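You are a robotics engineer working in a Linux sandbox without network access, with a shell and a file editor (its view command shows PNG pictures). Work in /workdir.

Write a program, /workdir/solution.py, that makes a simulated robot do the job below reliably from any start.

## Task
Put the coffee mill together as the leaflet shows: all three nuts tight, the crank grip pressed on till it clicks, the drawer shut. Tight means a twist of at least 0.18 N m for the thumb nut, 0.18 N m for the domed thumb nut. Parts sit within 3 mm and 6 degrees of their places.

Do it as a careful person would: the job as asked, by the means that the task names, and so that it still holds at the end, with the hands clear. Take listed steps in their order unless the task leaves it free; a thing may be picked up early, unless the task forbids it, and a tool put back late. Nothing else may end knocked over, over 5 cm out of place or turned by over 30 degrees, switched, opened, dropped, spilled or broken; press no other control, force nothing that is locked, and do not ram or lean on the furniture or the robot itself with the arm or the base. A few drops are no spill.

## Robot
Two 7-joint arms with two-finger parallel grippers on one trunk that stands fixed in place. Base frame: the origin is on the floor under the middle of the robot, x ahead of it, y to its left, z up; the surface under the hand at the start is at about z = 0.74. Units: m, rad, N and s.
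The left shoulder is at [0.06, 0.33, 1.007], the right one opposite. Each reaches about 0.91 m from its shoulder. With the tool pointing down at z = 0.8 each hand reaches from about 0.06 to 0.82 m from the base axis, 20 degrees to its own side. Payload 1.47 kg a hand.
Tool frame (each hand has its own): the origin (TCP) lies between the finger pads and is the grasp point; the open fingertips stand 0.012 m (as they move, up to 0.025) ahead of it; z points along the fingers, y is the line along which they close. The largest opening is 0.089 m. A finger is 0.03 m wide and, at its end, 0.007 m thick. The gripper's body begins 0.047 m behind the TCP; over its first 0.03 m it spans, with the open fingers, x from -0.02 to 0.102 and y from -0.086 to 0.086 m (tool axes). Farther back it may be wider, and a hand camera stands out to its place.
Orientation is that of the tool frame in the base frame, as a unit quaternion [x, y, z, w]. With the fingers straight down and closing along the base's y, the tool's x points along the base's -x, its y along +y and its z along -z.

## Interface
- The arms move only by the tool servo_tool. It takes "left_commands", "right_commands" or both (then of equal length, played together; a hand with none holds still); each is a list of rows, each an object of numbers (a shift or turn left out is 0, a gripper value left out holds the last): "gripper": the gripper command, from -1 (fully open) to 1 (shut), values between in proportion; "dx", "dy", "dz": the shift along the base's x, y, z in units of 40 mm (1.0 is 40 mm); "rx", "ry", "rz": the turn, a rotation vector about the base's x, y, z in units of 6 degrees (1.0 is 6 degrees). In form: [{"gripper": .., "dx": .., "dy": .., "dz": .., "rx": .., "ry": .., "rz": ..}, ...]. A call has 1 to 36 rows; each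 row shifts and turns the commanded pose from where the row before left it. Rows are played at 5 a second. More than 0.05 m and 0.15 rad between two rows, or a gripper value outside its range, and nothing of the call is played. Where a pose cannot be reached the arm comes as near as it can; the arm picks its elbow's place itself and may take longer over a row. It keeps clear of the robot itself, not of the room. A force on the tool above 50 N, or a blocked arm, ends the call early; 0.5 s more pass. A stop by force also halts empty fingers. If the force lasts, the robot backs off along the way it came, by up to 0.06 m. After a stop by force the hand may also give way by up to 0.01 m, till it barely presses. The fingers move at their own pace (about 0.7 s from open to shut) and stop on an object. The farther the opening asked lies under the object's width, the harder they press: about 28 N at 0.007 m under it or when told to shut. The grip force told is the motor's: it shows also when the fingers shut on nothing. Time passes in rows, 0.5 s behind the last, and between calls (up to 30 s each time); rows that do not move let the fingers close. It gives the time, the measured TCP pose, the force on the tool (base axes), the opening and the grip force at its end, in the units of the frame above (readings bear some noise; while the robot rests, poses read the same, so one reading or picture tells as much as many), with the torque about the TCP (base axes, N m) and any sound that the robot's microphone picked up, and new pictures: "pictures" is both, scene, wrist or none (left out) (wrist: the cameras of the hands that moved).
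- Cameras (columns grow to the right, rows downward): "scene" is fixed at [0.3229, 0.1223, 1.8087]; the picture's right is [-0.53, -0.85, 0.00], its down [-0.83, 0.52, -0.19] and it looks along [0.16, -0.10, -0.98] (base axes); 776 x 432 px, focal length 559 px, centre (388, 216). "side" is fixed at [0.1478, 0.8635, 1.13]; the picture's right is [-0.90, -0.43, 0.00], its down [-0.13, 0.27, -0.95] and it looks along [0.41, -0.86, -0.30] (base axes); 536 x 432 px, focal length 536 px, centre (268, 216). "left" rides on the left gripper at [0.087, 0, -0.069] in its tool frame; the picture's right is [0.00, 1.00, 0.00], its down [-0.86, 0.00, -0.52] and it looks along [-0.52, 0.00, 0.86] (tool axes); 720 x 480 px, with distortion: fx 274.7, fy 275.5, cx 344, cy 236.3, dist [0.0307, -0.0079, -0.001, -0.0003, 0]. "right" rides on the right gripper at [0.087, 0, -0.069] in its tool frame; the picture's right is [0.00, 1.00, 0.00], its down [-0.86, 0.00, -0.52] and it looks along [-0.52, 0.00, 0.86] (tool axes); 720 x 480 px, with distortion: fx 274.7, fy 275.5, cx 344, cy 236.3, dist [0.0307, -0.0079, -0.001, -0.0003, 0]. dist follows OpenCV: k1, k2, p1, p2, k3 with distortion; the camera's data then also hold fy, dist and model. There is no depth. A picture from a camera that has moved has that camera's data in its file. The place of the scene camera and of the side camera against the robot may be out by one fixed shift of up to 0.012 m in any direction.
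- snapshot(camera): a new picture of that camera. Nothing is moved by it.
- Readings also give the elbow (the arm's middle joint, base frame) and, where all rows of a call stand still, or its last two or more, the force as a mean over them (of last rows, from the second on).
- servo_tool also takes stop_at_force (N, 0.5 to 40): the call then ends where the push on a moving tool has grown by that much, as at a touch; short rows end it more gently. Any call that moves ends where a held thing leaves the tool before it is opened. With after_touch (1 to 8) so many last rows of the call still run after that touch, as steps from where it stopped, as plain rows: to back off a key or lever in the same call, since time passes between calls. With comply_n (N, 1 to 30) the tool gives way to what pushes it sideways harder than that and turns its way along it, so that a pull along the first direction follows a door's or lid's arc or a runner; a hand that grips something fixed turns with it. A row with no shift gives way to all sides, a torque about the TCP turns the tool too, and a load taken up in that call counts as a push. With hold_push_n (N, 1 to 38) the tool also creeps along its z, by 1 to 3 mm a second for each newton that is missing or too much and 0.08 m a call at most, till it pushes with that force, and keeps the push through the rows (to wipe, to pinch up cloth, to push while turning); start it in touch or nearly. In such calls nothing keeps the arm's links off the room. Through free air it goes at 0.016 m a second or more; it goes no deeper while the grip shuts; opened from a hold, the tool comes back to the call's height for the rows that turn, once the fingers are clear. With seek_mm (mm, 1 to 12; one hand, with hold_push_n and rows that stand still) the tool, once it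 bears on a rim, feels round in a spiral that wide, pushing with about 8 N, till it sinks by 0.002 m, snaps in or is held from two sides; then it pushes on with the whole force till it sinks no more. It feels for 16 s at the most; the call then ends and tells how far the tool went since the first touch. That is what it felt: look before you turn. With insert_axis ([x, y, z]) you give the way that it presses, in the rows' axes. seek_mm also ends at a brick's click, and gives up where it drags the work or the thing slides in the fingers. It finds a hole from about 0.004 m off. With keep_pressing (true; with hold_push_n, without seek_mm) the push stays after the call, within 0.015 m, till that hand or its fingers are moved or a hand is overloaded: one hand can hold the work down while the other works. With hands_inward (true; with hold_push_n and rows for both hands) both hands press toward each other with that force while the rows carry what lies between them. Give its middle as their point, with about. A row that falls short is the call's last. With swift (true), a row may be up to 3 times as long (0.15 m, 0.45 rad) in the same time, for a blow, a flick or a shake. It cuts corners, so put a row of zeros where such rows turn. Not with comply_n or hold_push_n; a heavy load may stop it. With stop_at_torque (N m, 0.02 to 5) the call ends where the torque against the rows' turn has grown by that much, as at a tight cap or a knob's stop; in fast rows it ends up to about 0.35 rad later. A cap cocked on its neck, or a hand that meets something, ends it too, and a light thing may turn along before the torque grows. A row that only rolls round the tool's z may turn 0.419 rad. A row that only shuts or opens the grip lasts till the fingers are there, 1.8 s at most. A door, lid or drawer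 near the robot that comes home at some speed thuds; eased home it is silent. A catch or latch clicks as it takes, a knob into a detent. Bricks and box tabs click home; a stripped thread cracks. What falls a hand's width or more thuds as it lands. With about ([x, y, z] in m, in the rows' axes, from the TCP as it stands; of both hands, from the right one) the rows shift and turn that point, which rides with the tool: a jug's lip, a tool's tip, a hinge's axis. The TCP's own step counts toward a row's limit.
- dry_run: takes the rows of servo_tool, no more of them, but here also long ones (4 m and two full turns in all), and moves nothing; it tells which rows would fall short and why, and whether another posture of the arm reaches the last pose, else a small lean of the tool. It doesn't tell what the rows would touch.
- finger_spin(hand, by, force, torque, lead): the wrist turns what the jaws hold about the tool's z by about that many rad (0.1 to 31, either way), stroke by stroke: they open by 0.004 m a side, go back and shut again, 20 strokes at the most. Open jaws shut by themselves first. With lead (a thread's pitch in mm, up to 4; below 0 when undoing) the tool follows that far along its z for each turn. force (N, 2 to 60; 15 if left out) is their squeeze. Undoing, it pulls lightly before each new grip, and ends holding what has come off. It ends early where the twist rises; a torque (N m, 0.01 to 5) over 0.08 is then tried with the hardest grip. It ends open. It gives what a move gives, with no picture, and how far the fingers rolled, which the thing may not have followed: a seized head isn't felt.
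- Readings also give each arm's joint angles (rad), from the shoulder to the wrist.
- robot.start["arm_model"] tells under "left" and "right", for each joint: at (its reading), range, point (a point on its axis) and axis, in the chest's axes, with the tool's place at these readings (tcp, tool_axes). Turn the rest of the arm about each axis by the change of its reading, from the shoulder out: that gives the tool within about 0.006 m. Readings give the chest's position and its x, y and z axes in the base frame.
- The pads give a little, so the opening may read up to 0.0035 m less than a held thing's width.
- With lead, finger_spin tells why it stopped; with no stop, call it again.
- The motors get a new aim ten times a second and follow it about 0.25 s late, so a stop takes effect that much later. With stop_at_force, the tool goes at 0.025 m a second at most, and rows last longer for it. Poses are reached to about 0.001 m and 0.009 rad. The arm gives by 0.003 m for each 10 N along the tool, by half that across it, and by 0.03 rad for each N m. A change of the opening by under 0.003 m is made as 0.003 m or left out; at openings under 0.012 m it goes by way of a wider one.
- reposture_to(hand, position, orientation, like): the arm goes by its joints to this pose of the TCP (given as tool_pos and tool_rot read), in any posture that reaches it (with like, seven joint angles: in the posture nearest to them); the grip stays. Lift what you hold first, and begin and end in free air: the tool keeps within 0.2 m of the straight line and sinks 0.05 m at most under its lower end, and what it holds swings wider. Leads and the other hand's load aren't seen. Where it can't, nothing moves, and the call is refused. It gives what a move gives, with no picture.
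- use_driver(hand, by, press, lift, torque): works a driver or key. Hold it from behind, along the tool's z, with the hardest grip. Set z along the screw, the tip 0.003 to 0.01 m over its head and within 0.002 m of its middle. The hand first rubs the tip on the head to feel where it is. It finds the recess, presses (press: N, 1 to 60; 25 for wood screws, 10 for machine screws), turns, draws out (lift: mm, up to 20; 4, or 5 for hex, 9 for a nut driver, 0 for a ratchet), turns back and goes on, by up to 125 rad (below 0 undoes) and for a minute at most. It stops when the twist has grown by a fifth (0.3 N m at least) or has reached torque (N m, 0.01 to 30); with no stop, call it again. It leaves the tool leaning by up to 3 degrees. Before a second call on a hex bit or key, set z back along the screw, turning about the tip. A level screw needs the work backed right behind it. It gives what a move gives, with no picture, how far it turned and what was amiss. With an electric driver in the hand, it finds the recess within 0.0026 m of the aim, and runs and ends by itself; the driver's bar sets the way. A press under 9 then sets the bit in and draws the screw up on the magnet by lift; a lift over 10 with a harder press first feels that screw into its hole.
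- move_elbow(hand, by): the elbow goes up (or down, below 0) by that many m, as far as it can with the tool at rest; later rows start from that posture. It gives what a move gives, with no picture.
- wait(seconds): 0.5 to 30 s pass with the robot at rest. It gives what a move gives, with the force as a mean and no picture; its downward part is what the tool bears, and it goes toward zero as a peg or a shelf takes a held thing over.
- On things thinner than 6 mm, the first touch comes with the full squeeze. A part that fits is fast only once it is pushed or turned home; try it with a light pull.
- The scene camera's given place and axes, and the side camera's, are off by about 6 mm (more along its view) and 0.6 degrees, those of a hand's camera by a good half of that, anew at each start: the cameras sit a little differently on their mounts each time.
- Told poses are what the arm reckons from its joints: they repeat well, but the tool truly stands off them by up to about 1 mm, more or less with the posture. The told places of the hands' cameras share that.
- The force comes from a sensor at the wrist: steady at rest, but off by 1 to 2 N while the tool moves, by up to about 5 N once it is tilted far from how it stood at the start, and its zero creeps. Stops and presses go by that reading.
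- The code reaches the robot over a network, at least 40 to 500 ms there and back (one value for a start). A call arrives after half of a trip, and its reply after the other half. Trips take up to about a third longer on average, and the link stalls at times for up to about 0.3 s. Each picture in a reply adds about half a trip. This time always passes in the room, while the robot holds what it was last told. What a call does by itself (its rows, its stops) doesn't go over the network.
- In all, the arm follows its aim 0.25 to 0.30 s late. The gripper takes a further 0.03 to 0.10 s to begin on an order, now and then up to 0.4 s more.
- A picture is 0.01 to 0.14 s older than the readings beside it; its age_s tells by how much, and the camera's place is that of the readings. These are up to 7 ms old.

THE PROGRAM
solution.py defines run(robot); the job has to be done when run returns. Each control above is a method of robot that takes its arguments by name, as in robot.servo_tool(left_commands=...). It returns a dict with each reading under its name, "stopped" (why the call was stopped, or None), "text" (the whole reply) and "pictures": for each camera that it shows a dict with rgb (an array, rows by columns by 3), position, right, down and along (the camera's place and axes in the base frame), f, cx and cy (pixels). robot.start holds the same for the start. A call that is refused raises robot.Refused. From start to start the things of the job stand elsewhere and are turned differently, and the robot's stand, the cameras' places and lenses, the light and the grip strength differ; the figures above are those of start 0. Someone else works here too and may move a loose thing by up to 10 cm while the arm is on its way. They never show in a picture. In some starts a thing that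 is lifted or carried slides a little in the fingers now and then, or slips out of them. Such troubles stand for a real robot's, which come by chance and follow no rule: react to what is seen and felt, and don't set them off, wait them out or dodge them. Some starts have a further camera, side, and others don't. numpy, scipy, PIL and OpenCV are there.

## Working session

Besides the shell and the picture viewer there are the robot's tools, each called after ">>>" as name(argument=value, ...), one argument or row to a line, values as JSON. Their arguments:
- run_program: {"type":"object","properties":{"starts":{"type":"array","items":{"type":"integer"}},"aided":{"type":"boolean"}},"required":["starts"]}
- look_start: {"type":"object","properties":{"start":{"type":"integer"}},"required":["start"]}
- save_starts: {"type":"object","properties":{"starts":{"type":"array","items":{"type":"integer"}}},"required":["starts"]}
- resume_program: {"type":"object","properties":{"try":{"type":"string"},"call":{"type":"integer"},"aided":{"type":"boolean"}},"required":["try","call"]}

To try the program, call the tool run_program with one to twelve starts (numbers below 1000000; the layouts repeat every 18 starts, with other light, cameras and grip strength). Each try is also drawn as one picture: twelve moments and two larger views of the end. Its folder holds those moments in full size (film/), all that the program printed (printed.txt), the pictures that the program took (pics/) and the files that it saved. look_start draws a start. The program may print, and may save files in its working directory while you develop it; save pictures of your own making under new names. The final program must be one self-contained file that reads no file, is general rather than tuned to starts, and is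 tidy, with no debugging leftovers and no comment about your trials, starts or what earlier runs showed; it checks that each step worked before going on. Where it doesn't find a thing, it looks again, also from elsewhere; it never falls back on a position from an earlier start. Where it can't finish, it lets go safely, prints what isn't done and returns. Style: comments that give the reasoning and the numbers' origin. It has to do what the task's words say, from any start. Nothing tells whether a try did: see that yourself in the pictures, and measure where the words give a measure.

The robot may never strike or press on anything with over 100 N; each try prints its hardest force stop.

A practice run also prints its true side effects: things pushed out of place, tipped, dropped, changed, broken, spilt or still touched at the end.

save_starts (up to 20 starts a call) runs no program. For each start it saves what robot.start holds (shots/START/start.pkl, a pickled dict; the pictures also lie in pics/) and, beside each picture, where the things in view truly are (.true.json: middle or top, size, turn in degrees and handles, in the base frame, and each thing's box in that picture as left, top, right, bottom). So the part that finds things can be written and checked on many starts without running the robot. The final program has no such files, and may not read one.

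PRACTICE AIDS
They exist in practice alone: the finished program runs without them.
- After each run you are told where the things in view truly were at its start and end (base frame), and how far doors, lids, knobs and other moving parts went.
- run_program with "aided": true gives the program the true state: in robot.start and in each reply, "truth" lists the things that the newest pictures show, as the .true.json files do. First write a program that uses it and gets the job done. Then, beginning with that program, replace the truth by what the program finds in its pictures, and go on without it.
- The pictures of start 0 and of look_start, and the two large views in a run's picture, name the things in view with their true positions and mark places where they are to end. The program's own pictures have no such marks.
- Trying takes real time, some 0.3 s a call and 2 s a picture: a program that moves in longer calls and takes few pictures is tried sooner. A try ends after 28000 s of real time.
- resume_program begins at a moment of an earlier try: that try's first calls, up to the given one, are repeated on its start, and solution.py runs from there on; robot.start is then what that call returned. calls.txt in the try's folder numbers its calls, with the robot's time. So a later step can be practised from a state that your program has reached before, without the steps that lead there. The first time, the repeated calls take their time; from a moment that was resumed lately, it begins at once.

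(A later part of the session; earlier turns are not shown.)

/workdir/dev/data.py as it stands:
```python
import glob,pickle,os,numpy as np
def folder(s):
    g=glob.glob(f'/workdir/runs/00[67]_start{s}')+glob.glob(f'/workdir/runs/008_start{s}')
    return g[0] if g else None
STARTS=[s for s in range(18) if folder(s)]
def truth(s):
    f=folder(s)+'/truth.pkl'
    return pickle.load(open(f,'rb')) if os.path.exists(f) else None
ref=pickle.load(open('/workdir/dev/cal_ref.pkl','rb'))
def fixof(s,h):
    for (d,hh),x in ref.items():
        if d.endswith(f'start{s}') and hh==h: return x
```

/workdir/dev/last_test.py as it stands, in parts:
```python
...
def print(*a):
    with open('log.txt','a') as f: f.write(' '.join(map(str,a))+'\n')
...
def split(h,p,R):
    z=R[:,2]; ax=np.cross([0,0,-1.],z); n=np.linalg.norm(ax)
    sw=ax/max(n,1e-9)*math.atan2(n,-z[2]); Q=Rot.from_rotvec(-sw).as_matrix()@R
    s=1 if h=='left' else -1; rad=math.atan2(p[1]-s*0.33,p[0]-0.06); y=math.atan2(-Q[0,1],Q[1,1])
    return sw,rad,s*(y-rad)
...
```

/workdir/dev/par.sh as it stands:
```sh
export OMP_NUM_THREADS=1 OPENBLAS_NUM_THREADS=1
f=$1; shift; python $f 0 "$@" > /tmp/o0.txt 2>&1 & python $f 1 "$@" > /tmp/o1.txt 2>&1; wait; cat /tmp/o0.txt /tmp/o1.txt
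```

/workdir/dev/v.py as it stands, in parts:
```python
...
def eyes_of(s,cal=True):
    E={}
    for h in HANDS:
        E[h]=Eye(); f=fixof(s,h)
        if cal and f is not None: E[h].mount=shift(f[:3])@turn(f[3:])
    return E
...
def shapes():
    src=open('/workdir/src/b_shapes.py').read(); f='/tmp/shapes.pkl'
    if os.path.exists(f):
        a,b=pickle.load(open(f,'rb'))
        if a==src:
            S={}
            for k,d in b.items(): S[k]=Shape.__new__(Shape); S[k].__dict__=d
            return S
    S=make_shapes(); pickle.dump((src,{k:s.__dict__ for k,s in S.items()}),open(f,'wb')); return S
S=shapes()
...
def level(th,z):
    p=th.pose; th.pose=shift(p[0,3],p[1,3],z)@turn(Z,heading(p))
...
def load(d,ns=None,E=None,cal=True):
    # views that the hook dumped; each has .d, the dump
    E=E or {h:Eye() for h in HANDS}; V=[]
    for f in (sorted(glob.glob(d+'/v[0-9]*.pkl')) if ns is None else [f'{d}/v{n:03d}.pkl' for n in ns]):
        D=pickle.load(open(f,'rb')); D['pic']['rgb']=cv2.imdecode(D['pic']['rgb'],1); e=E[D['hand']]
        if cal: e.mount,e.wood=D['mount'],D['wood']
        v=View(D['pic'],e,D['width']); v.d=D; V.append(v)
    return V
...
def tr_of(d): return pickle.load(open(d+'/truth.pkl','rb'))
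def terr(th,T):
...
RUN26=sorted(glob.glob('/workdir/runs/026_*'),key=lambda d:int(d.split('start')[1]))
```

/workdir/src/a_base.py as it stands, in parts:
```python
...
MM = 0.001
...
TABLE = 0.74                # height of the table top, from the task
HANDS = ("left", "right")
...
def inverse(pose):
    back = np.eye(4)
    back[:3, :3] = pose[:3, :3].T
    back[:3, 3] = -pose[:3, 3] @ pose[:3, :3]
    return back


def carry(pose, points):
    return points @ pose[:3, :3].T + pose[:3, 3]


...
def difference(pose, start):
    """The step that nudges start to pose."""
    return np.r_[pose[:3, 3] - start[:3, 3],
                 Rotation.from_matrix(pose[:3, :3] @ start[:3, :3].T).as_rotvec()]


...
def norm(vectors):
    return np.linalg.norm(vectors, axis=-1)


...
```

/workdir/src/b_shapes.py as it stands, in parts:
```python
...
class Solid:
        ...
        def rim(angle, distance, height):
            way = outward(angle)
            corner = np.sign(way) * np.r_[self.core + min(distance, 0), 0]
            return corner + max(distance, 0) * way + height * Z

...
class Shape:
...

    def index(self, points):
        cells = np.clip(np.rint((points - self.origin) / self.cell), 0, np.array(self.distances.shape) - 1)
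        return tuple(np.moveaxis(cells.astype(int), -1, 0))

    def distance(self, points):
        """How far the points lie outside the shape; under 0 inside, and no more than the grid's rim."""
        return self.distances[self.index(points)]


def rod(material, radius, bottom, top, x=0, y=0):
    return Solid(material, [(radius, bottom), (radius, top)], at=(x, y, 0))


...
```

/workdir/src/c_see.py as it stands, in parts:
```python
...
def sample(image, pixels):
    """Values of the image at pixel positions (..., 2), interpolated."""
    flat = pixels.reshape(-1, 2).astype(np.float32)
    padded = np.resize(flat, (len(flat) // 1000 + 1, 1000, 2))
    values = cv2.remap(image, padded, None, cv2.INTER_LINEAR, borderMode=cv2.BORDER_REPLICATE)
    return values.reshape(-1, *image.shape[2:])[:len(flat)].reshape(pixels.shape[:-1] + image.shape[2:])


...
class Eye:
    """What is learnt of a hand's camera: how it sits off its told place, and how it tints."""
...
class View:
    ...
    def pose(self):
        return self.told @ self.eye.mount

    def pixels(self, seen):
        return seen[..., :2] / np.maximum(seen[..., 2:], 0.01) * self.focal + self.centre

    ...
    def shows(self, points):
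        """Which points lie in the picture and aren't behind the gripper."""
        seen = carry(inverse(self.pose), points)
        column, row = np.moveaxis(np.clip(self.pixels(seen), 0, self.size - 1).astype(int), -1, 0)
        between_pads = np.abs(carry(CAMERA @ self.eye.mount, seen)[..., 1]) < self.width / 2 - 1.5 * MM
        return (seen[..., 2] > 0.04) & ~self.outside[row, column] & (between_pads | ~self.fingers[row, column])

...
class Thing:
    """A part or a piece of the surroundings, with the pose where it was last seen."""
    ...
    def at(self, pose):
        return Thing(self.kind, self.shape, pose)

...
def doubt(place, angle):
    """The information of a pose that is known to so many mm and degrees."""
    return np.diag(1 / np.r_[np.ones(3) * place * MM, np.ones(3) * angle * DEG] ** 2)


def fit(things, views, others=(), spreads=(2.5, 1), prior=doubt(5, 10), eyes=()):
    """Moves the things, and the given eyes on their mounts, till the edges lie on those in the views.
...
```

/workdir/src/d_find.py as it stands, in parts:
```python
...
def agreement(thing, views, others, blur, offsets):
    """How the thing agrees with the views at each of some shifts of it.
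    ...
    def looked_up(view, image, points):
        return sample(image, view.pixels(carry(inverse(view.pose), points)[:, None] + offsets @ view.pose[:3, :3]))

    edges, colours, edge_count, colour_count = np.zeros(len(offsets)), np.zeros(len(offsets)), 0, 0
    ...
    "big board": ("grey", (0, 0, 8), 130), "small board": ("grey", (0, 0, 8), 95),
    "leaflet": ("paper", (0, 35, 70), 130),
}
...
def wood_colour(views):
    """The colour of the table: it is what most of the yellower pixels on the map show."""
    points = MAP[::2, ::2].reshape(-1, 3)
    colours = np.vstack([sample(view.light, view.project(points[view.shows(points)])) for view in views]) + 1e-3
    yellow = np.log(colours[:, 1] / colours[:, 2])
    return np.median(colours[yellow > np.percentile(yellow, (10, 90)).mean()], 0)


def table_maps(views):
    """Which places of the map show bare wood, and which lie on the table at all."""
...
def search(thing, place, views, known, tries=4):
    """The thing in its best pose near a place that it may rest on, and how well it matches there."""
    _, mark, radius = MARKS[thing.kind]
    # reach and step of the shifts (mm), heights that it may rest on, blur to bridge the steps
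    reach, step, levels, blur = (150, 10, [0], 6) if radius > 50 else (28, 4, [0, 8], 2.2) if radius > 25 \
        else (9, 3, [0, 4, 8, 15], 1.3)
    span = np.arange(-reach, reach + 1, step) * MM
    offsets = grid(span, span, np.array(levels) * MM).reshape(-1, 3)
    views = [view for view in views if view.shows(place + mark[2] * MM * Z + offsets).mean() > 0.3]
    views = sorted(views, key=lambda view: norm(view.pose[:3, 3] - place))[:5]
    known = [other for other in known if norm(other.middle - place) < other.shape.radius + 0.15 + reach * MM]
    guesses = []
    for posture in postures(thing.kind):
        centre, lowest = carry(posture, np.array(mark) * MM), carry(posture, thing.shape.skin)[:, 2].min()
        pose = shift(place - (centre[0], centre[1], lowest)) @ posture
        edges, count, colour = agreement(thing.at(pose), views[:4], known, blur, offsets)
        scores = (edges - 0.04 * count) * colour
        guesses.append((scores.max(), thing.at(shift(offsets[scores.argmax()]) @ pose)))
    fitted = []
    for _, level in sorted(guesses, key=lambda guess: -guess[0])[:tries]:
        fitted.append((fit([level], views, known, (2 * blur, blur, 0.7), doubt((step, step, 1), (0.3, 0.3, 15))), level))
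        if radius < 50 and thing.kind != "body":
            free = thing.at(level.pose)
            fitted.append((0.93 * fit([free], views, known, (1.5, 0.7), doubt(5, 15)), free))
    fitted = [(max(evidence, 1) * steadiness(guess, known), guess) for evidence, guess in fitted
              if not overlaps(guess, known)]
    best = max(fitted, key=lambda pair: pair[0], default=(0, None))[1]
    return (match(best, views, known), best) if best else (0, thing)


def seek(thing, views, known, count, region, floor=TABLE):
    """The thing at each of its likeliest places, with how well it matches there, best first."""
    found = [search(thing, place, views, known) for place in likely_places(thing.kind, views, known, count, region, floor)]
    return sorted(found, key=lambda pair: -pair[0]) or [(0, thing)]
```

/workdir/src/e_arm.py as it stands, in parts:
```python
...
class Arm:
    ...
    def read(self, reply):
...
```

```bash
cd /workdir; python - <<'E'
p='/workdir/src/d_find.py'; s=open(p).read()
s=s.replace('''        return sample(image, view.pixels(carry(inverse(view.pose), points)[:, None] + offsets @ view.pose[:3, :3]))
''','''        seen = carry(inverse(view.pose), points).T.astype(np.float32)[:, :, None] \\
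            + (offsets @ view.pose[:3, :3]).T.astype(np.float32)[:, None]
        depth = seen[2].clip(0.01)
        columns, rows = (seen[k] / depth * float(view.focal[k]) + float(view.centre[k]) for k in (0, 1))
        return cv2.remap(image, columns, rows, cv2.INTER_LINEAR, borderMode=cv2.BORDER_REPLICATE)
''')
s=s.replace('"leaflet": ("paper", (0, 35, 70), 130)','"leaflet": ("paper", (0, 170, 70), 130)')
old=s[s.index("    views = [view for view in views if view.shows(place + mark[2]"):s.index("    known = [other for other in known if norm(other.middle - place)")]
new='''    shown = [view.shows(place + mark[2] * MM * Z + offsets).mean() for view in views]
    ranks = np.argsort([-share / norm(view.pose[:3, 3] - place) for share, view in zip(shown, views)])
    views = [views[k] for k in ranks[:8 if radius > 50 else 5] if shown[k] > 0.1]
'''
s=s.replace(old,new)
s=s.replace("agreement(thing.at(pose), views[:4], known, blur, offsets)","agreement(thing.at(pose), views[:6 if radius > 50 else 4], known, blur, offsets)")
open(p,'w').write(s)
p='/workdir/src/b_shapes.py'; s=open(p).read()
old=s[s.index("    def index(self, points):"):s.index("def rod(")]
new='''    def index(self, points):
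        cells = ((points - self.origin) / self.cell + 0.5).astype(np.int32)
        return tuple(cells[..., axis].clip(0, size - 1) for axis, size in enumerate(self.distances.shape))

    def distance(self, points):
        """How far the points lie outside the shape; under 0 inside, and no more than the grid's rim."""
        return self.distances[self.index(points)]


'''
s=s.replace(old,new); open(p,'w').write(s)
E
cat > /tmp/s4.py <<'E'
exec(open('/workdir/dev/v.py').read())
np.set_printoptions(precision=1,suppress=True,linewidth=170)
for d in RUN26[int(sys.argv[1])::2]:
    E={h:Eye() for h in HANDS}; V=load(d,range(12),E,False); T=tr_of(d); t0=time.time(); out=[]; s=int(d.split('start')[1])
    for e in E.values(): e.wood=wood_colour([v for v in V if v.eye is e])
    known=[]; bare,top=table_maps(V)
    def cal(things):
        for t in things: level(t,TABLE)
        for e in E.values(): e.mount=np.eye(4)
        fit(things,V,[t for t in known if t not in things],(6,3,1.5,1),doubt((8,8,0.1),(0.05,0.05,5)),list(E.values()))
        out.append(' '.join(str(difference(E[h].mount,eyes_of(s)[h].mount)[:3]*1000) for h in HANDS)+' '+str((things[0].middle-terr(things[0],T)[0]['centre'])*1000))
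    for k in ("body","hopper","leaflet","big board","small board"):
        R=seek(Thing(k,S[k],np.eye(4)),V,known,3 if k in("hopper","body") else 2,top); known.append(R[0][1]); e=terr(R[0][1],T)[1] or (0,0)
        nxt=max([m for m,t in R if norm(t.middle-R[0][1].middle)>0.03]+[0])
        out.append(f"{k[:3]} {R[0][0]:.2f}/{nxt:.2f} {e[0]:.0f} {e[1]:.0f}")
        if k=='body': cal(known[:1])
    cal([known[0],*known[3:]])
    pickle.dump(([(t.kind,t.pose) for t in known],E[HANDS[0]].__dict__,E[HANDS[1]].__dict__,bare,top),open(d+'/big.pkl','wb'))
    print(d[-2:],' | '.join(out),round(time.time()-t0),flush=True)
E
python -c "exec(open('/workdir/dev/v.py').read())"; sh dev/par.sh /tmp/s4.py
```

```text
t0 bod 0.32/0.05 5 0 | [ 0.1 -0.5  0.1] [ 0.4 -0.9 -0. ] [-0.9  1.5  0. ] | hop 0.59/0.05 2 0 | lea 0.65/0.06 2 -0 | big 0.56/0.00 1 0 | sma 0.41/0.28 1 -0 | [ 0.9  0.6 -1.3] [ 0.4 -0.5 -0.6] [-0.8  1.2  0.3] 35
t2 bod 0.35/0.05 4 0 | [-0.8 -1.2  0.4] [-0.8 -0.3  0.8] [-0.4  1.   0. ] | hop 0.53/0.05 2 0 | lea 0.55/0.00 2 -0 | big 0.55/0.13 1 0 | sma 0.43/0.00 1 -0 | [ 0.7 -0.3 -1.1] [-0.3 -0.3 -0.3] [-0.4  0.8  0.3] 33
t5 bod 0.34/0.14 3 -1 | [ 0.8 -0.2  0.4] [ 1.5 -0.8 -0.6] [-0.4 -0.1  0. ] | hop 0.60/0.04 1 0 | lea 0.56/0.06 1 -0 | big 0.56/0.14 1 0 | sma 0.48/0.00 1 0 | [ 0.3 -0.1 -0.7] [ 0.4 -0.6 -1.7] [-0.1  0.   0.3] 35
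t7 bod 0.40/0.06 3 -0 | [ 0.5 -0.6  0. ] [-0.8 -0.4 -0.2] [ 0.4 -0.7  0. ] | hop 0.56/0.06 1 -0 | lea 0.56/0.00 2 -0 | big 0.59/0.19 1 0 | sma 0.49/0.36 1 -0 | [ 0.6  0.5 -1.3] [-0.3 -0.3 -0.7] [ 0.3 -1.   0.3] 36
t9 bod 0.45/0.07 3 180 | [ 1.  -1.5 -0.1] [-0.6  0.5  0.1] [0.7 1.  0. ] | hop 0.57/0.04 1 1 | lea 0.58/0.00 2 -0 | big 0.57/0.30 0 0 | sma 0.62/0.41 2 -0 | [ 0.5 -0.6 -1.5] [-0.5  1.2 -1.3] [0.5 1.3 0.4] 34
14 bod 0.33/0.07 3 180 | [-2.7  0.2  3.7] [2.9 2.5 1.2] [0.1 0.2 0. ] | hop 0.56/0.04 1 0 | lea 0.59/0.14 1 -0 | big 0.60/0.16 2 0 | sma 0.53/0.39 1 0 | [-1.6  1.3  1.4] [3.8 1.8 0.9] [-0.1 -0.6  0.3] 35
t1 bod 0.36/0.07 3 180 | [-0.6  1.6  1.7] [-1.1  0.8 -1.5] [ 0.6 -1.   0. ] | hop 0.60/0.04 2 -0 | lea 0.65/0.00 2 -0 | big 0.63/0.26 1 0 | sma 0.54/0.38 2 0 | [0.5 0.4 0. ] [-0.7 -0.1 -2.1] [ 0.7 -1.3  0.3] 35
t4 bod 0.28/0.00 4 180 | [-0.2 -0.7 -0.7] [-0.2 -0.3  0.3] [0.1 0.3 0. ] | hop 0.55/0.07 1 0 | lea 0.49/0.08 11 -1 | big 0.55/0.21 1 0 | sma 0.48/0.32 2 -0 | [ 0.3  0.  -1.8] [-1.2 -0.3 -1.1] [0.4 0.7 0.3] 33
t6 bod 0.47/0.00 3 0 | [ 0.4  0.6 -0.8] [ 1.1 -1.7 -1.5] [-0.9  0.1 -0. ] | hop 0.60/0.06 3 -0 | lea 0.61/0.04 2 0 | big 0.59/0.25 1 0 | sma 0.60/0.26 1 -0 | [ 0.5  1.1 -2.2] [-0.8 -0.9 -2.3] [-0.7  0.   0.3] 34
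t8 bod 0.30/0.06 4 -0 | [ 0.8 -0.3 -0.2] [-1.2 -0.1 -0.4] [ 0.5  0.1 -0. ] | hop 0.58/0.05 1 0 | lea 0.62/0.14 3 -0 | big 0.49/0.11 1 -0 | sma 0.44/0.39 1 -0 | [ 0.7  0.9 -1.5] [-0.7  0.5 -1.6] [-0.   0.1  0.3] 36
12 bod 0.42/0.05 4 -0 | [ 0.4 -0.3 -0.8] [-0.5  0.3  0.6] [ 0.7 -0.1 -0. ] | hop 0.58/0.05 1 0 | lea 0.63/0.00 1 -0 | big 0.59/0.08 2 0 | sma 0.63/0.32 1 -0 | [ 0.7  0.4 -1.5] [-0.6  0.1 -0.5] [ 0.7 -0.1  0.3] 35
15 bod 0.51/0.09 2 180 | [ 0.9 -2.2  2. ] [-0.1  1.   2.9] [0.5 0.7 0. ] | hop 0.58/0.09 1 0 | lea 0.61/0.02 1 0 | big 0.50/0.22 2 0 | sma 0.38/0.30 2 -0 | [ 1.  -2.   1.4] [0.5 2.  1.3] [0.7 1.2 0.2] 33
```

```bash
cd /workdir; ls; ls src dev; wc -l src/*.py; cat src/a_base.py src/b_shapes.py
```

```text
dev
pics
runs
shots
solution.py
src
start0
view
dev:
ba.py
ba2.py
ba3.py
cal_ref.pkl
cam.py
collect.py
data.py
dims.py
e1.py
e2.py
fing.py
fing2.py
hook.py
last_test.py
lay.py
lg.sh
lib0.py
lib1.py
m0.py
m1.py
mk.sh
mont.py
par.sh
poses.pkl
rect.py
sheet.py
t1.py
t2.py
truth.py
v.py

src:
a_base.py
b_shapes.py
c_see.py
d_find.py
e_arm.py
f_plan.py
g_bench.py
   81 src/a_base.py
  156 src/b_shapes.py
  264 src/c_see.py
  187 src/d_find.py
  150 src/e_arm.py
  161 src/f_plan.py
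   98 src/g_bench.py
 1097 total
"""Puts the coffee mill together with two arms, by sight and touch."""
import functools
import itertools
import math

import cv2
import numpy as np
from scipy import ndimage
from scipy.linalg import block_diag
from scipy.spatial.transform import Rotation

MM = 0.001
DEG = math.pi / 180
X, Y, Z = np.eye(3)
TABLE = 0.74                # height of the table top, from the task
HANDS = ("left", "right")


# ---------------------------------------------------------------- poses
# A pose is a 4 x 4 matrix that takes points of a part or a tool to the base frame.

def shift(*offset):
    pose = np.eye(4)
    pose[:3, 3] = np.hstack(offset)
    return pose


def turn(axis, angle=1.0):
    pose = np.eye(4)
    pose[:3, :3] = Rotation.from_rotvec(np.asarray(axis) * angle).as_matrix()
    return pose


def inverse(pose):
    back = np.eye(4)
    back[:3, :3] = pose[:3, :3].T
    back[:3, 3] = -pose[:3, 3] @ pose[:3, :3]
    return back


def carry(pose, points):
    return points @ pose[:3, :3].T + pose[:3, 3]


def nudged(pose, step):
    """The pose shifted by step[:3] and turned about its own origin by step[3:], in base axes."""
    return shift(pose[:3, 3] + step[:3]) @ turn(step[3:]) @ shift(-pose[:3, 3]) @ pose


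def difference(pose, start):
    """The step that nudges start to pose."""
    return np.r_[pose[:3, 3] - start[:3, 3],
                 Rotation.from_matrix(pose[:3, :3] @ start[:3, :3].T).as_rotvec()]


def heading(pose):
    return math.atan2(pose[1, 0], pose[0, 0])


def lean(pose):
    return math.acos(np.clip(pose[2, 2], -1, 1))


def wrap(angle, period=2 * math.pi):
    return (angle + period / 2) % period - period / 2


def dot(a, b):
    return (a * b).sum(-1)


def norm(vectors):
    return np.linalg.norm(vectors, axis=-1)


def unit(vectors):
    return vectors / (norm(vectors)[..., None] + 1e-12)


def grid(*axes):
    return np.stack(np.meshgrid(*axes, indexing="ij"), -1)


# ---------------------------------------------------------------- shapes

class Solid:
    """An outline swept round a rectangle, all in mm.

    The outline lists (distance outside the rectangle, height) from the bottom up; core is the
    rectangle's half size. A core of nothing gives a turned part, a distance of 0 a sharp box.
    A solid without material is a hole in the solids before it.
    """

    def __init__(self, material, outline, core=(0, 0), at=(0, 0, 0), about=(0, 0, 0)):
        self.material = material
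        self.outline = np.array(outline, float) * MM
        self.core = np.array(core, float) * MM
        self.pose = shift(np.array(at) * MM) @ turn(about, DEG)

    def holds(self, points):
        local = carry(inverse(self.pose), points)
        out = np.abs(local[..., :2]) - self.core
        distance = norm(np.maximum(out, 0)) + np.minimum(out.max(-1), 0)
        return distance < np.interp(local[..., 2], *self.outline.T[::-1], left=-1, right=-1)

    def edges(self, spacing):
        """Rows of (point, tangent, face normal, next face normal).

        Creases have no normals, as they show from every side. The other rows lie on a round
        flank, and show only where it turns away from the camera.
        """
        rows, nothing = [], np.zeros(3)
        angles = (np.arange(48) + 0.5) * 7.5 * DEG

        def outward(angle):
            return np.array([math.cos(angle), math.sin(angle), 0])

        def rim(angle, distance, height):
            way = outward(angle)
            corner = np.sign(way) * np.r_[self.core + min(distance, 0), 0]
            return corner + max(distance, 0) * way + height * Z

        def line(a, b, normals=(nothing, nothing)):
            count = max(1, round(norm(b - a) / spacing))
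            if norm(b - a) > 1e-5:
                rows.extend([a + (b - a) * (k + 0.5) / count, unit(b - a), *normals] for k in range(count))

        for distance, height in self.outline:
            count = 4 * max(2, round(distance * math.pi / 2 / spacing))
            for start in np.arange(count) * 2 * math.pi / count:
                a, middle, b = start + np.array([1e-6, 0.5, 1 - 1e-6]) * 2 * math.pi / count
                line(rim(a - 1e-5, distance, height), rim(a, distance, height))
                if distance > 0:
                    rows.append([rim(middle, distance, height), outward(middle + 90 * DEG), nothing, nothing])
        for low, high in zip(self.outline, self.outline[1:]):
            wider, rise = high - low
            if max(low[0], high[0]) <= 0:
                for angle in angles[6::12]:
                    line(rim(angle, *low), rim(angle, *high))
            elif rise > 0.3 * MM:
                for angle in angles:
                    normals = [rise * outward(angle + side * 3.75 * DEG) - wider * Z for side in (-1, 1)]
                    line(rim(angle, *low), rim(angle, *high), normals)
        rows = np.array(rows) @ self.pose[:3, :3].T
        rows[:, 0] += self.pose[:3, 3]
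        return rows


class Shape:
    """A thing's geometry: its edges, a sample of its coloured surface and a grid of distances."""

    def __init__(self, cell, solids, turned=False):
        self.cell, self.turned = cell * MM, turned
        edges = np.vstack([solid.edges(1.5 * self.cell) for solid in solids])
        self.low, self.high = edges[:, 0].min(0), edges[:, 0].max(0)
        self.middle, self.radius = (self.low + self.high) / 2, norm(self.high - self.low) / 2
        self.origin = self.low - 11.5 * self.cell
        cells = grid(*(np.arange(a, b + 12 * self.cell, self.cell) for a, b in zip(self.origin, self.high)))
        owner = np.zeros(cells.shape[:3], int)
        for number, solid in enumerate(solids, 1):
            owner[solid.holds(cells)] = number if solid.material else 0
        outside, inside = (ndimage.distance_transform_edt(mask) for mask in (owner == 0, owner > 0))
        self.distances = (np.where(owner, 0.5 - inside, outside - 0.5) * self.cell).astype(np.float32)
        slope = np.stack(np.gradient(ndimage.gaussian_filter(self.distances, 0.8)), -1)

        self.edges = edges[np.abs(self.distance(edges[:, 0])) < 1.3 * self.cell]
        self.edge_out = unit(slope[self.index(self.edges[:, 0])])
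        self.surface = cells[inside == 1]
        self.flip = shift(2 * self.middle) @ turn(Y, 180 * DEG)
        skin = np.argwhere(inside == 1)
        skin = tuple(skin[np.random.default_rng(0).permutation(len(skin))[:3000]].T)
        self.skin_out = unit(slope[skin])
        self.skin = cells[skin] + self.skin_out * self.cell / 2
        self.materials = np.array([solids[number - 1].material for number in owner[skin]])

    def index(self, points):
        cells = ((points - self.origin) / self.cell + 0.5).astype(np.int32)
        return tuple(cells[..., axis].clip(0, size - 1) for axis, size in enumerate(self.distances.shape))

    def distance(self, points):
        """How far the points lie outside the shape; under 0 inside, and no more than the grid's rim."""
        return self.distances[self.index(points)]


def rod(material, radius, bottom, top, x=0, y=0):
    return Solid(material, [(radius, bottom), (radius, top)], at=(x, y, 0))


def box(material, half_x, half_y, bottom, top, x=0, y=0):
    return Solid(material, [(0, bottom), (0, top)], (half_x, half_y), (x, y, 0))


STUD = 52.3         # mm from the mill's axis along x and y, for both studs
THROW = 85          # mm from the crank's hub to its pin


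def make_shapes():
    """The parts as measured in close pictures; z is up as they sit in the mill."""
    studs = [(STUD, STUD), (-STUD, -STUD)]
    return {
        "body": Shape(1.5, [
            Solid("walnut", [(4, 0), (4, 11), (2, 13)], (68.5, 68.5)),
            box("walnut", 62.5, 62.5, 13, 62.5), box(None, 45, 56.5, 13, 62.5, y=-6),
            box("walnut", 68.2, 68.2, 62.5, 86), rod(None, 26, 72, 86), rod(None, 21.3, 62.5, 72),
            box("iron", 21.3, 3.2, 64, 72), rod("iron", 11.7, 64, 72), rod(None, 5, 64, 72),
            *(rod("steel", 2.8, 86, 102, *stud) for stud in studs)]),
        "spindle": Shape(0.8, [
            rod("steel", 4, 0, 8), Solid("steel", [(16, 8), (16, 11.5), (8, 28)]),
            rod("steel", 4.6, 28, 91), rod("steel", 4.4, 91, 107.5), rod("steel", 3, 107.5, 119.5)], True),
        "ring": Shape(0.8, [rod("ceramic", 24.8, 0, 24), rod(None, 20.3, 0, 24)], True),
        "hopper": Shape(1.2, [
            Solid("red", [(7.2, 0), (7.2, 4.7)], (57, 57)), *(rod(None, 3.5, 0, 4.7, *stud) for stud in studs),
            Solid("red", [(29.3, 4.7), (29.6, 15), (36.3, 25), (40.6, 48)]),
            Solid(None, [(24.5, 0), (26, 14), (33.3, 24), (38.6, 48)]),
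            box("iron", 38, 3.8, 42, 46.5), rod("iron", 10.8, 38, 48), rod(None, 5.4, 38, 48)]),
        "nut": Shape(0.6, [rod("brass", 7.4, 0, 4.3), rod("brass", 12.5, 4.3, 15.7), rod(None, 3.3, 0, 15.7)], True),
        "bush": Shape(0.6, [rod("white", 8.8, 0, 11.7), rod(None, 5.5, 0, 11.7)], True),
        "washer": Shape(0.6, [rod("black", 19, 0, 7.8), rod(None, 5.5, 0, 7.8)], True),
        "crank": Shape(0.7, [
            rod("steel", 10.8, 0, 17.3), box("steel", 33, 5.6, 0.5, 4.7, x=43), rod("steel", 9.6, 0.5, 4.7, x=THROW),
            rod("steel", 3.3, 4.7, 19, x=THROW), rod(None, 4.4, 0, 17.3)]),
        "dome": Shape(0.6, [
            rod("steel", 7.3, 0, 4.3), Solid("steel", [(12.4, 4.3), (12.4, 16), (8, 21.5)]),
            rod(None, 3.3, 0, 12)], True),
        "grip": Shape(0.7, [
            Solid("beech", [(9.7, 0), (9.7, 9), (15, 17), (15, 25.8), (8.7, 33.7)]), rod(None, 3.4, 0, 15)], True),
        "drawer": Shape(1.2, [
            box("beech", 43.2, 54.7, 0, 39.2, y=11.7), box(None, 40, 53.2, 2.5, 39.2, y=10.2),
            box("walnut", 50.8, 2.8, 0.5, 46, y=-45.8),
            Solid("brass", [(4.5, 0), (4.5, 8), (9, 11), (9, 18)], at=(0, -49, 24), about=(90, 0, 0))]),
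        "big board": Shape(2, [
            Solid("grey", [(12, 0), (12, 8)], (83, 158)), rod("grey", 16, 8, 17, -55, 122),
            rod(None, 4.5, 8, 17, -55, 122), *(box("grey", 18, 3, 8, 15, -60, y) for y in (-124, -44))]),
        "small board": Shape(2, [Solid("grey", [(12, 0), (12, 8)], (83, 88))]),
        "leaflet": Shape(5, [
            Solid("paper", [(0, -5), (0, 0)], (210, 148.5), (0, 67, 132.5), (63, 0, 0))]),
    }
```

```bash
cd /workdir; cat src/c_see.py
```

```text
# ---------------------------------------------------------------- pictures

def finger_reach(width):
    """How far the fingertips stand ahead of the TCP: they swing on 55 mm links as they close."""
    return 0.0246 - (0.055 - math.sqrt(0.055 ** 2 - (width / 2 - 0.009) ** 2))


def finger_corners(width):
    """Corners of the convex pieces of both fingers, pad and links, in the tool frame."""
    tip, inner = finger_reach(width), width / 2
    sections = [[(0.015, 0, 0.007, 0), (0.015, 0, 0.009, -0.02), (0.015, 0, 0.012, -0.039)],
                [(0.016, 0.002, 0.014, -0.034), (0.019, 0, 0.034, -0.052), (0.019, 0, 0.04, -0.075)]]
    return [np.array([(sx * x, side * (inner + y), tip + z) for x, *ys, z in piece for y in ys for sx in (-1, 1)])
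            for piece in sections for side in (-1, 1)]


def sample(image, pixels):
    """Values of the image at pixel positions (..., 2), interpolated."""
    flat = pixels.reshape(-1, 2).astype(np.float32)
    padded = np.resize(flat, (len(flat) // 1000 + 1, 1000, 2))
    values = cv2.remap(image, padded, None, cv2.INTER_LINEAR, borderMode=cv2.BORDER_REPLICATE)
    return values.reshape(-1, *image.shape[2:])[:len(flat)].reshape(pixels.shape[:-1] + image.shape[2:])


def doubled(ways):
    """Unit vectors at twice their angle, which makes opposite ways alike."""
    return np.stack([ways[..., 0] ** 2 - ways[..., 1] ** 2, 2 * ways[..., 0] * ways[..., 1]], -1)


class Eye:
    """What is learnt of a hand's camera: how it sits off its told place, and how it tints."""

    def __init__(self):
        self.mount = np.eye(4)
        self.wood = np.ones(3, np.float32)


# The hand cameras in the tool frame, from the task: right, down, along and place.
CAMERA = shift(0.0868, 0, -0.069) @ turn(Y, -31.14 * DEG) @ turn(Z, 90 * DEG)


# Each material's usual colour and its spread, against the table's wood under the same light:
# the logarithms of brightness, of red over green and of green over blue.
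COLOURS = {
    "wood": ((0.1, 0, 0), (0.7, 0.11, 0.13)), "beech": ((-0.3, 0.07, 0.07), (0.9, 0.12, 0.16)),
    "walnut": ((-1.9, 0.18, -0.1), (0.6, 0.2, 0.3)), "red": ((-1.7, 1.45, -0.43), (0.9, 0.4, 0.3)),
    "brass": ((-1.0, 0.07, 1.25), (1.0, 0.25, 0.45)), "steel": ((-0.1, -0.4, -0.66), (0.9, 0.2, 0.24)),
    "iron": ((-2.3, -0.3, -0.62), (0.9, 0.25, 0.25)), "black": ((-1.7, -0.41, -0.7), (0.55, 0.16, 0.18)),
    "ceramic": ((0.4, -0.38, -0.56), (0.8, 0.11, 0.12)), "white": ((0.6, -0.42, -0.63), (0.8, 0.11, 0.12)),
    "grey": ((0.05, -0.5, -0.78), (0.6, 0.13, 0.13)), "paper": ((0.95, -0.41, -0.63), (0.5, 0.11, 0.11)),
}


class View:
    """One picture of a hand's camera, without distortion and in linear light."""

    def __init__(self, picture, eye, width):
        self.eye, self.width = eye, width
        self.told = shift(picture["position"])
        self.told[:3, :3] = Rotation.from_matrix(
            np.column_stack([picture[axis] for axis in ("right", "down", "along")])).as_matrix()
        self.focal = np.array([picture["f"], picture.get("fy", picture["f"])])
        self.centre = np.array([picture["cx"], picture["cy"]])
        self.size = np.array(picture["rgb"].shape[1::-1])
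        lens = np.array([[self.focal[0], 0, self.centre[0]], [0, self.focal[1], self.centre[1]], [0, 0, 1]])
        source = cv2.initUndistortRectifyMap(lens, np.array(picture.get("dist", np.zeros(5)), float), None, lens,
                                             tuple(self.size.tolist()), cv2.CV_32FC2)[0]
        linear = (picture["rgb"].astype(np.float32) / 255) ** 2.2
        self.light = cv2.GaussianBlur(cv2.remap(linear, source, None, cv2.INTER_CUBIC), (0, 0), 0.6).clip(0)
        self.outside = ((source < 3) | (source > self.size - 4)).any(-1)
        self.outside[-int(0.1 * self.size[1]):] = True      # the palm fills the lowest tenth
        fingers = np.zeros(self.outside.shape, np.uint8)
        for corners in finger_corners(width):
            seen = carry(inverse(CAMERA @ eye.mount), corners)
            cv2.fillConvexPoly(fingers, cv2.convexHull(self.pixels(seen).astype(np.int32)), 1)
        self.fingers = cv2.dilate(fingers, np.ones((15, 15))) > 0

    @property
    def pose(self):
        return self.told @ self.eye.mount

    def pixels(self, seen):
        return seen[..., :2] / np.maximum(seen[..., 2:], 0.01) * self.focal + self.centre

    def project(self, points):
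        return self.pixels(carry(inverse(self.pose), points))

    def scale(self, points):
        """Pixels for each mm at the points."""
        return self.focal[0] * MM / np.maximum(norm(points - self.pose[:3, 3]), 0.08)

    def motion(self, points):
        """Pixels moved for each metre that the points move: (n, 2, 3)."""
        seen, axes = carry(inverse(self.pose), points), self.pose[:3, :3].T
        return (axes[:2] - (seen[:, :2] / seen[:, 2:])[..., None] * axes[2]) * (self.focal / seen[:, 2:])[..., None]

    def shows(self, points):
        """Which points lie in the picture and aren't behind the gripper."""
        seen = carry(inverse(self.pose), points)
        column, row = np.moveaxis(np.clip(self.pixels(seen), 0, self.size - 1).astype(int), -1, 0)
        between_pads = np.abs(carry(CAMERA @ self.eye.mount, seen)[..., 1]) < self.width / 2 - 1.5 * MM
        return (seen[..., 2] > 0.04) & ~self.outside[row, column] & (between_pads | ~self.fingers[row, column])

    @functools.lru_cache(14)
    def field(self, blur):
        """Edge directions as doubled angles, so that both polarities add up; length 0 to 1."""
        tone = cv2.log(self.light / self.eye.wood + 0.05)
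        gx, gy = (cv2.Sobel(tone, -1, *order, scale=1 / 8) for order in ((1, 0), (0, 1)))
        xx, yy, xy = (cv2.transform(a * b, np.full((1, 3), 1 / 3)) for a, b in ((gx, gx), (gy, gy), (gx, gy)))
        field = np.dstack([xx - yy, 2 * xy]) / (xx + yy + 0.06 ** 2)[..., None]     # 6 % a pixel is half an edge
        field[self.outside] = 0
        return cv2.GaussianBlur(field, (0, 0), blur)

    @functools.lru_cache(8)
    def rings(self, radius):
        """How well the edges round each pixel run in a ring of about that many pixels."""
        span = np.arange(-int(1.6 * radius), int(1.6 * radius) + 1)
        way = grid(span, span)[..., ::-1]
        ring = np.exp(-0.5 * ((norm(way) / radius - 1.05) / 0.2) ** 2)
        kernel = doubled(unit(way)) * ring[..., None] / ring.sum()
        return sum(cv2.filter2D(self.field(0.7)[..., k], -1, kernel[..., k]) for k in (0, 1))

    @functools.lru_cache(20)
    def likeness(self, material):
        """How much each pixel looks like the material, from 0 to 1."""
        mixes = np.array([[1 / 3, 1 / 3, 1 / 3], [1, -1, 0], [0, 1, -1]])
        usual, spread = np.array(COLOURS[material])
        off = cv2.transform(cv2.log(self.light / self.eye.wood + 0.02), np.c_[mixes, -usual] / spread[:, None])
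        return 1 / (1 + cv2.transform(off ** 2, np.full((1, 3), 1 / 6)) ** 2)


class Thing:
    """A part or a piece of the surroundings, with the pose where it was last seen."""

    def __init__(self, kind, shape, pose):
        self.kind, self.shape, self.pose = kind, shape, pose
        self.riders = []        # the parts that are mounted on it

    def move(self, pose):
        for rider in self.riders:
            rider.pose = pose @ inverse(self.pose) @ rider.pose
        self.pose = pose

    def at(self, pose):
        return Thing(self.kind, self.shape, pose)

    @property
    def middle(self):
        return carry(self.pose, self.shape.middle)

    def distance(self, points):
        return self.shape.distance(carry(inverse(self.pose), points))


RAY_STEPS = np.cumsum(np.linspace(1.5, 7, 48)) * MM      # fine near the point, 0.2 m in all


def in_sight(view, thing, points, outward, others):
    """Which points of the thing's surface the camera sees."""
    start = points + outward * thing.shape.cell
    ray = unit(view.pose[:3, 3] - start)
    clear = view.shows(points)
    for other in {thing, *others}:
        towards = other.middle - start
        along = (towards * ray).sum(-1)
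        near = clear & (norm(towards - along.clip(0, RAY_STEPS[-1])[:, None] * ray) < other.shape.radius)
        if near.any():
            steps = RAY_STEPS[RAY_STEPS < along[near].max() + other.shape.radius]
            passed = start[near, None] + ray[near, None] * steps[:, None]
            clear[near] = (other.distance(passed) > 0).all(-1)
    return clear


def visible_edges(view, thing, others=(), pitch=2.5):
    """Points on the edges that the camera sees, some pixels apart, and the edges' normals in the picture."""
    point, tangent, first, second = thing.shape.edges.transpose(1, 0, 2)
    ray = carry(inverse(thing.pose), view.pose[:3, 3]) - point
    chosen = np.flatnonzero((first * ray).sum(-1) * (second * ray).sum(-1) <= 0)
    share = 2 * thing.shape.cell * view.focal[0] / norm(ray[chosen]) / pitch
    chosen = chosen[np.arange(len(chosen)) * 0.618034 % 1 < share]      # the golden ratio thins evenly
    axes = thing.pose[:3, :3].T
    points = carry(thing.pose, point[chosen])
    clear = np.flatnonzero(in_sight(view, thing, points, thing.shape.edge_out[chosen] @ axes, others))
    # Edges that fall together in the picture count once.
    clear = clear[np.unique(np.rint(view.project(points[clear]) / pitch) @ (1, 1000), return_index=True)[1]]
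    along = unit(np.einsum("nij,nj->ni", view.motion(points[clear]), tangent[chosen[clear]] @ axes))
    return points[clear], along[:, ::-1] * (-1, 1)


def visible_skin(view, thing, others=(), most=200):
    """Points on the faces that the camera sees, and their materials."""
    points = carry(thing.pose, thing.shape.skin[:most])
    outward = thing.shape.skin_out[:most] @ thing.pose[:3, :3].T
    facing = np.flatnonzero((outward * unit(view.pose[:3, 3] - points)).sum(-1) > 0.3)
    chosen = facing[in_sight(view, thing, points[facing], outward[facing], others)]
    return points[chosen], thing.shape.materials[chosen]


def edges_across(view, points, normals, half):
    """The picture's edges along each point's normal: how many pixels off, and how clear (0 to 1)."""
    steps = np.arange(-half - 1, half + 2)
    strip = view.project(points)[:, None] + steps[:, None] * normals[:, None]
    aside = normals[:, None, ::-1] * (-1, 1)
    left, right = (sample(view.light, strip + side * aside) / view.eye.wood for side in (-1, 1))
    level = ndimage.uniform_filter1d((left + right).mean(-1) / 2, 7, axis=1, mode="nearest") + 0.05
    slope = np.sqrt((np.gradient((left + right) / 2, axis=1) ** 2).mean(-1))
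    contrast = (slope ** 2 - (((right - left) / 2) ** 2).mean(-1)).clip(0) / level ** 2
    before, here, after = slope[:, :-2], slope[:, 1:-1], slope[:, 2:]
    peak = (here >= before) & (here > after)
    offsets = steps[1:-1] + peak * (after - before) / (2 * (2 * here - before - after).clip(1e-9))
    return offsets, peak * (contrast / (contrast + 0.06 ** 2))[:, 1:-1]


def doubt(place, angle):
    """The information of a pose that is known to so many mm and degrees."""
    return np.diag(1 / np.r_[np.ones(3) * place * MM, np.ones(3) * angle * DEG] ** 2)


def fit(things, views, others=(), spreads=(2.5, 1), prior=doubt(5, 10), eyes=()):
    """Moves the things, and the given eyes on their mounts, till the edges lie on those in the views.

    In each round every point is drawn to the picture's edges near it, within a spread (mm) that narrows
    to under a pixel. Each view may be off by half a millimetre, as the arm's told pose is. Gives the
    evidence: how much of the pictures' edges is explained, less a charge for edges that don't show.
    """
    starts, mounts = [thing.pose for thing in things], [eye.mount for eye in eyes]
    count = 6 * (len(things) + len(eyes))
    step = np.zeros(count + 2 * len(views))
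    known = block_diag(*[prior] * len(things), *[doubt(5, 0.5)] * len(eyes), np.eye(2 * len(views)) / (0.5 * MM) ** 2)
    for spread in spreads:
        half = int(2 * spread * max(view.scale(thing.middle) for view in views for thing in things)) + 3
        found = []
        for (k, thing), (j, view) in itertools.product(enumerate(things), enumerate(views)):
            points, normals = map(np.vstack, zip(*(visible_edges(view, part, (*things, *thing.riders, *others))
                                                   for part in (thing, *thing.riders))))
            if len(points) < 5:
                continue
            push = np.einsum("ni,nij->nj", normals, view.motion(points))
            rows, axes = np.zeros((len(points), len(step))), view.told[:3, :3]
            rows[:, 6 * k:6 * k + 6] = np.hstack([push, np.cross(points - thing.pose[:3, 3], push)])
            rows[:, count + 2 * j:count + 2 * j + 2] = push @ axes[:, :2]
            if view.eye in eyes:
                first = 6 * (len(things) + eyes.index(view.eye))
                rows[:, first:first + 6] = -np.hstack([push @ axes, np.cross(points - view.pose[:3, 3], push) @ axes])
            found.append((rows, *edges_across(view, points, normals, half), spread * view.scale(points)[:, None]))
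        if not found:
            return 0
        rows, offsets, clarity, widest = map(np.vstack, zip(*found))
        moved = np.hstack([difference(thing.pose, start) for thing, start in zip(things, starts)]
                          + [difference(eye.mount, mount) for eye, mount in zip(eyes, mounts)] + [0, 0] * len(views))
        step[:count] = 0
        for width in np.geomspace(np.maximum(widest, 1), 0.8, 14):
            merit = clarity * np.exp(-0.5 * ((offsets - (rows @ step)[:, None]) / width) ** 2)
            # 0.3 stands for "no edge here"; neighbouring points share their errors, so each counts a third.
            shares = merit / (merit.sum(1, keepdims=True) + 0.3) / 3
            step = np.linalg.solve(rows.T @ (rows * shares.sum(1)[:, None]) + known,
                                   rows.T @ (shares * offsets).sum(1) - known @ moved)
        for thing, change in zip(things, step[:count].reshape(-1, 6)):
            thing.move(nudged(thing.pose, change))
        for eye, change in zip(eyes, step[:count].reshape(-1, 6)[len(things):]):
            eye.mount = nudged(eye.mount, change)
    return (merit.max(1) - 0.35).sum()
```

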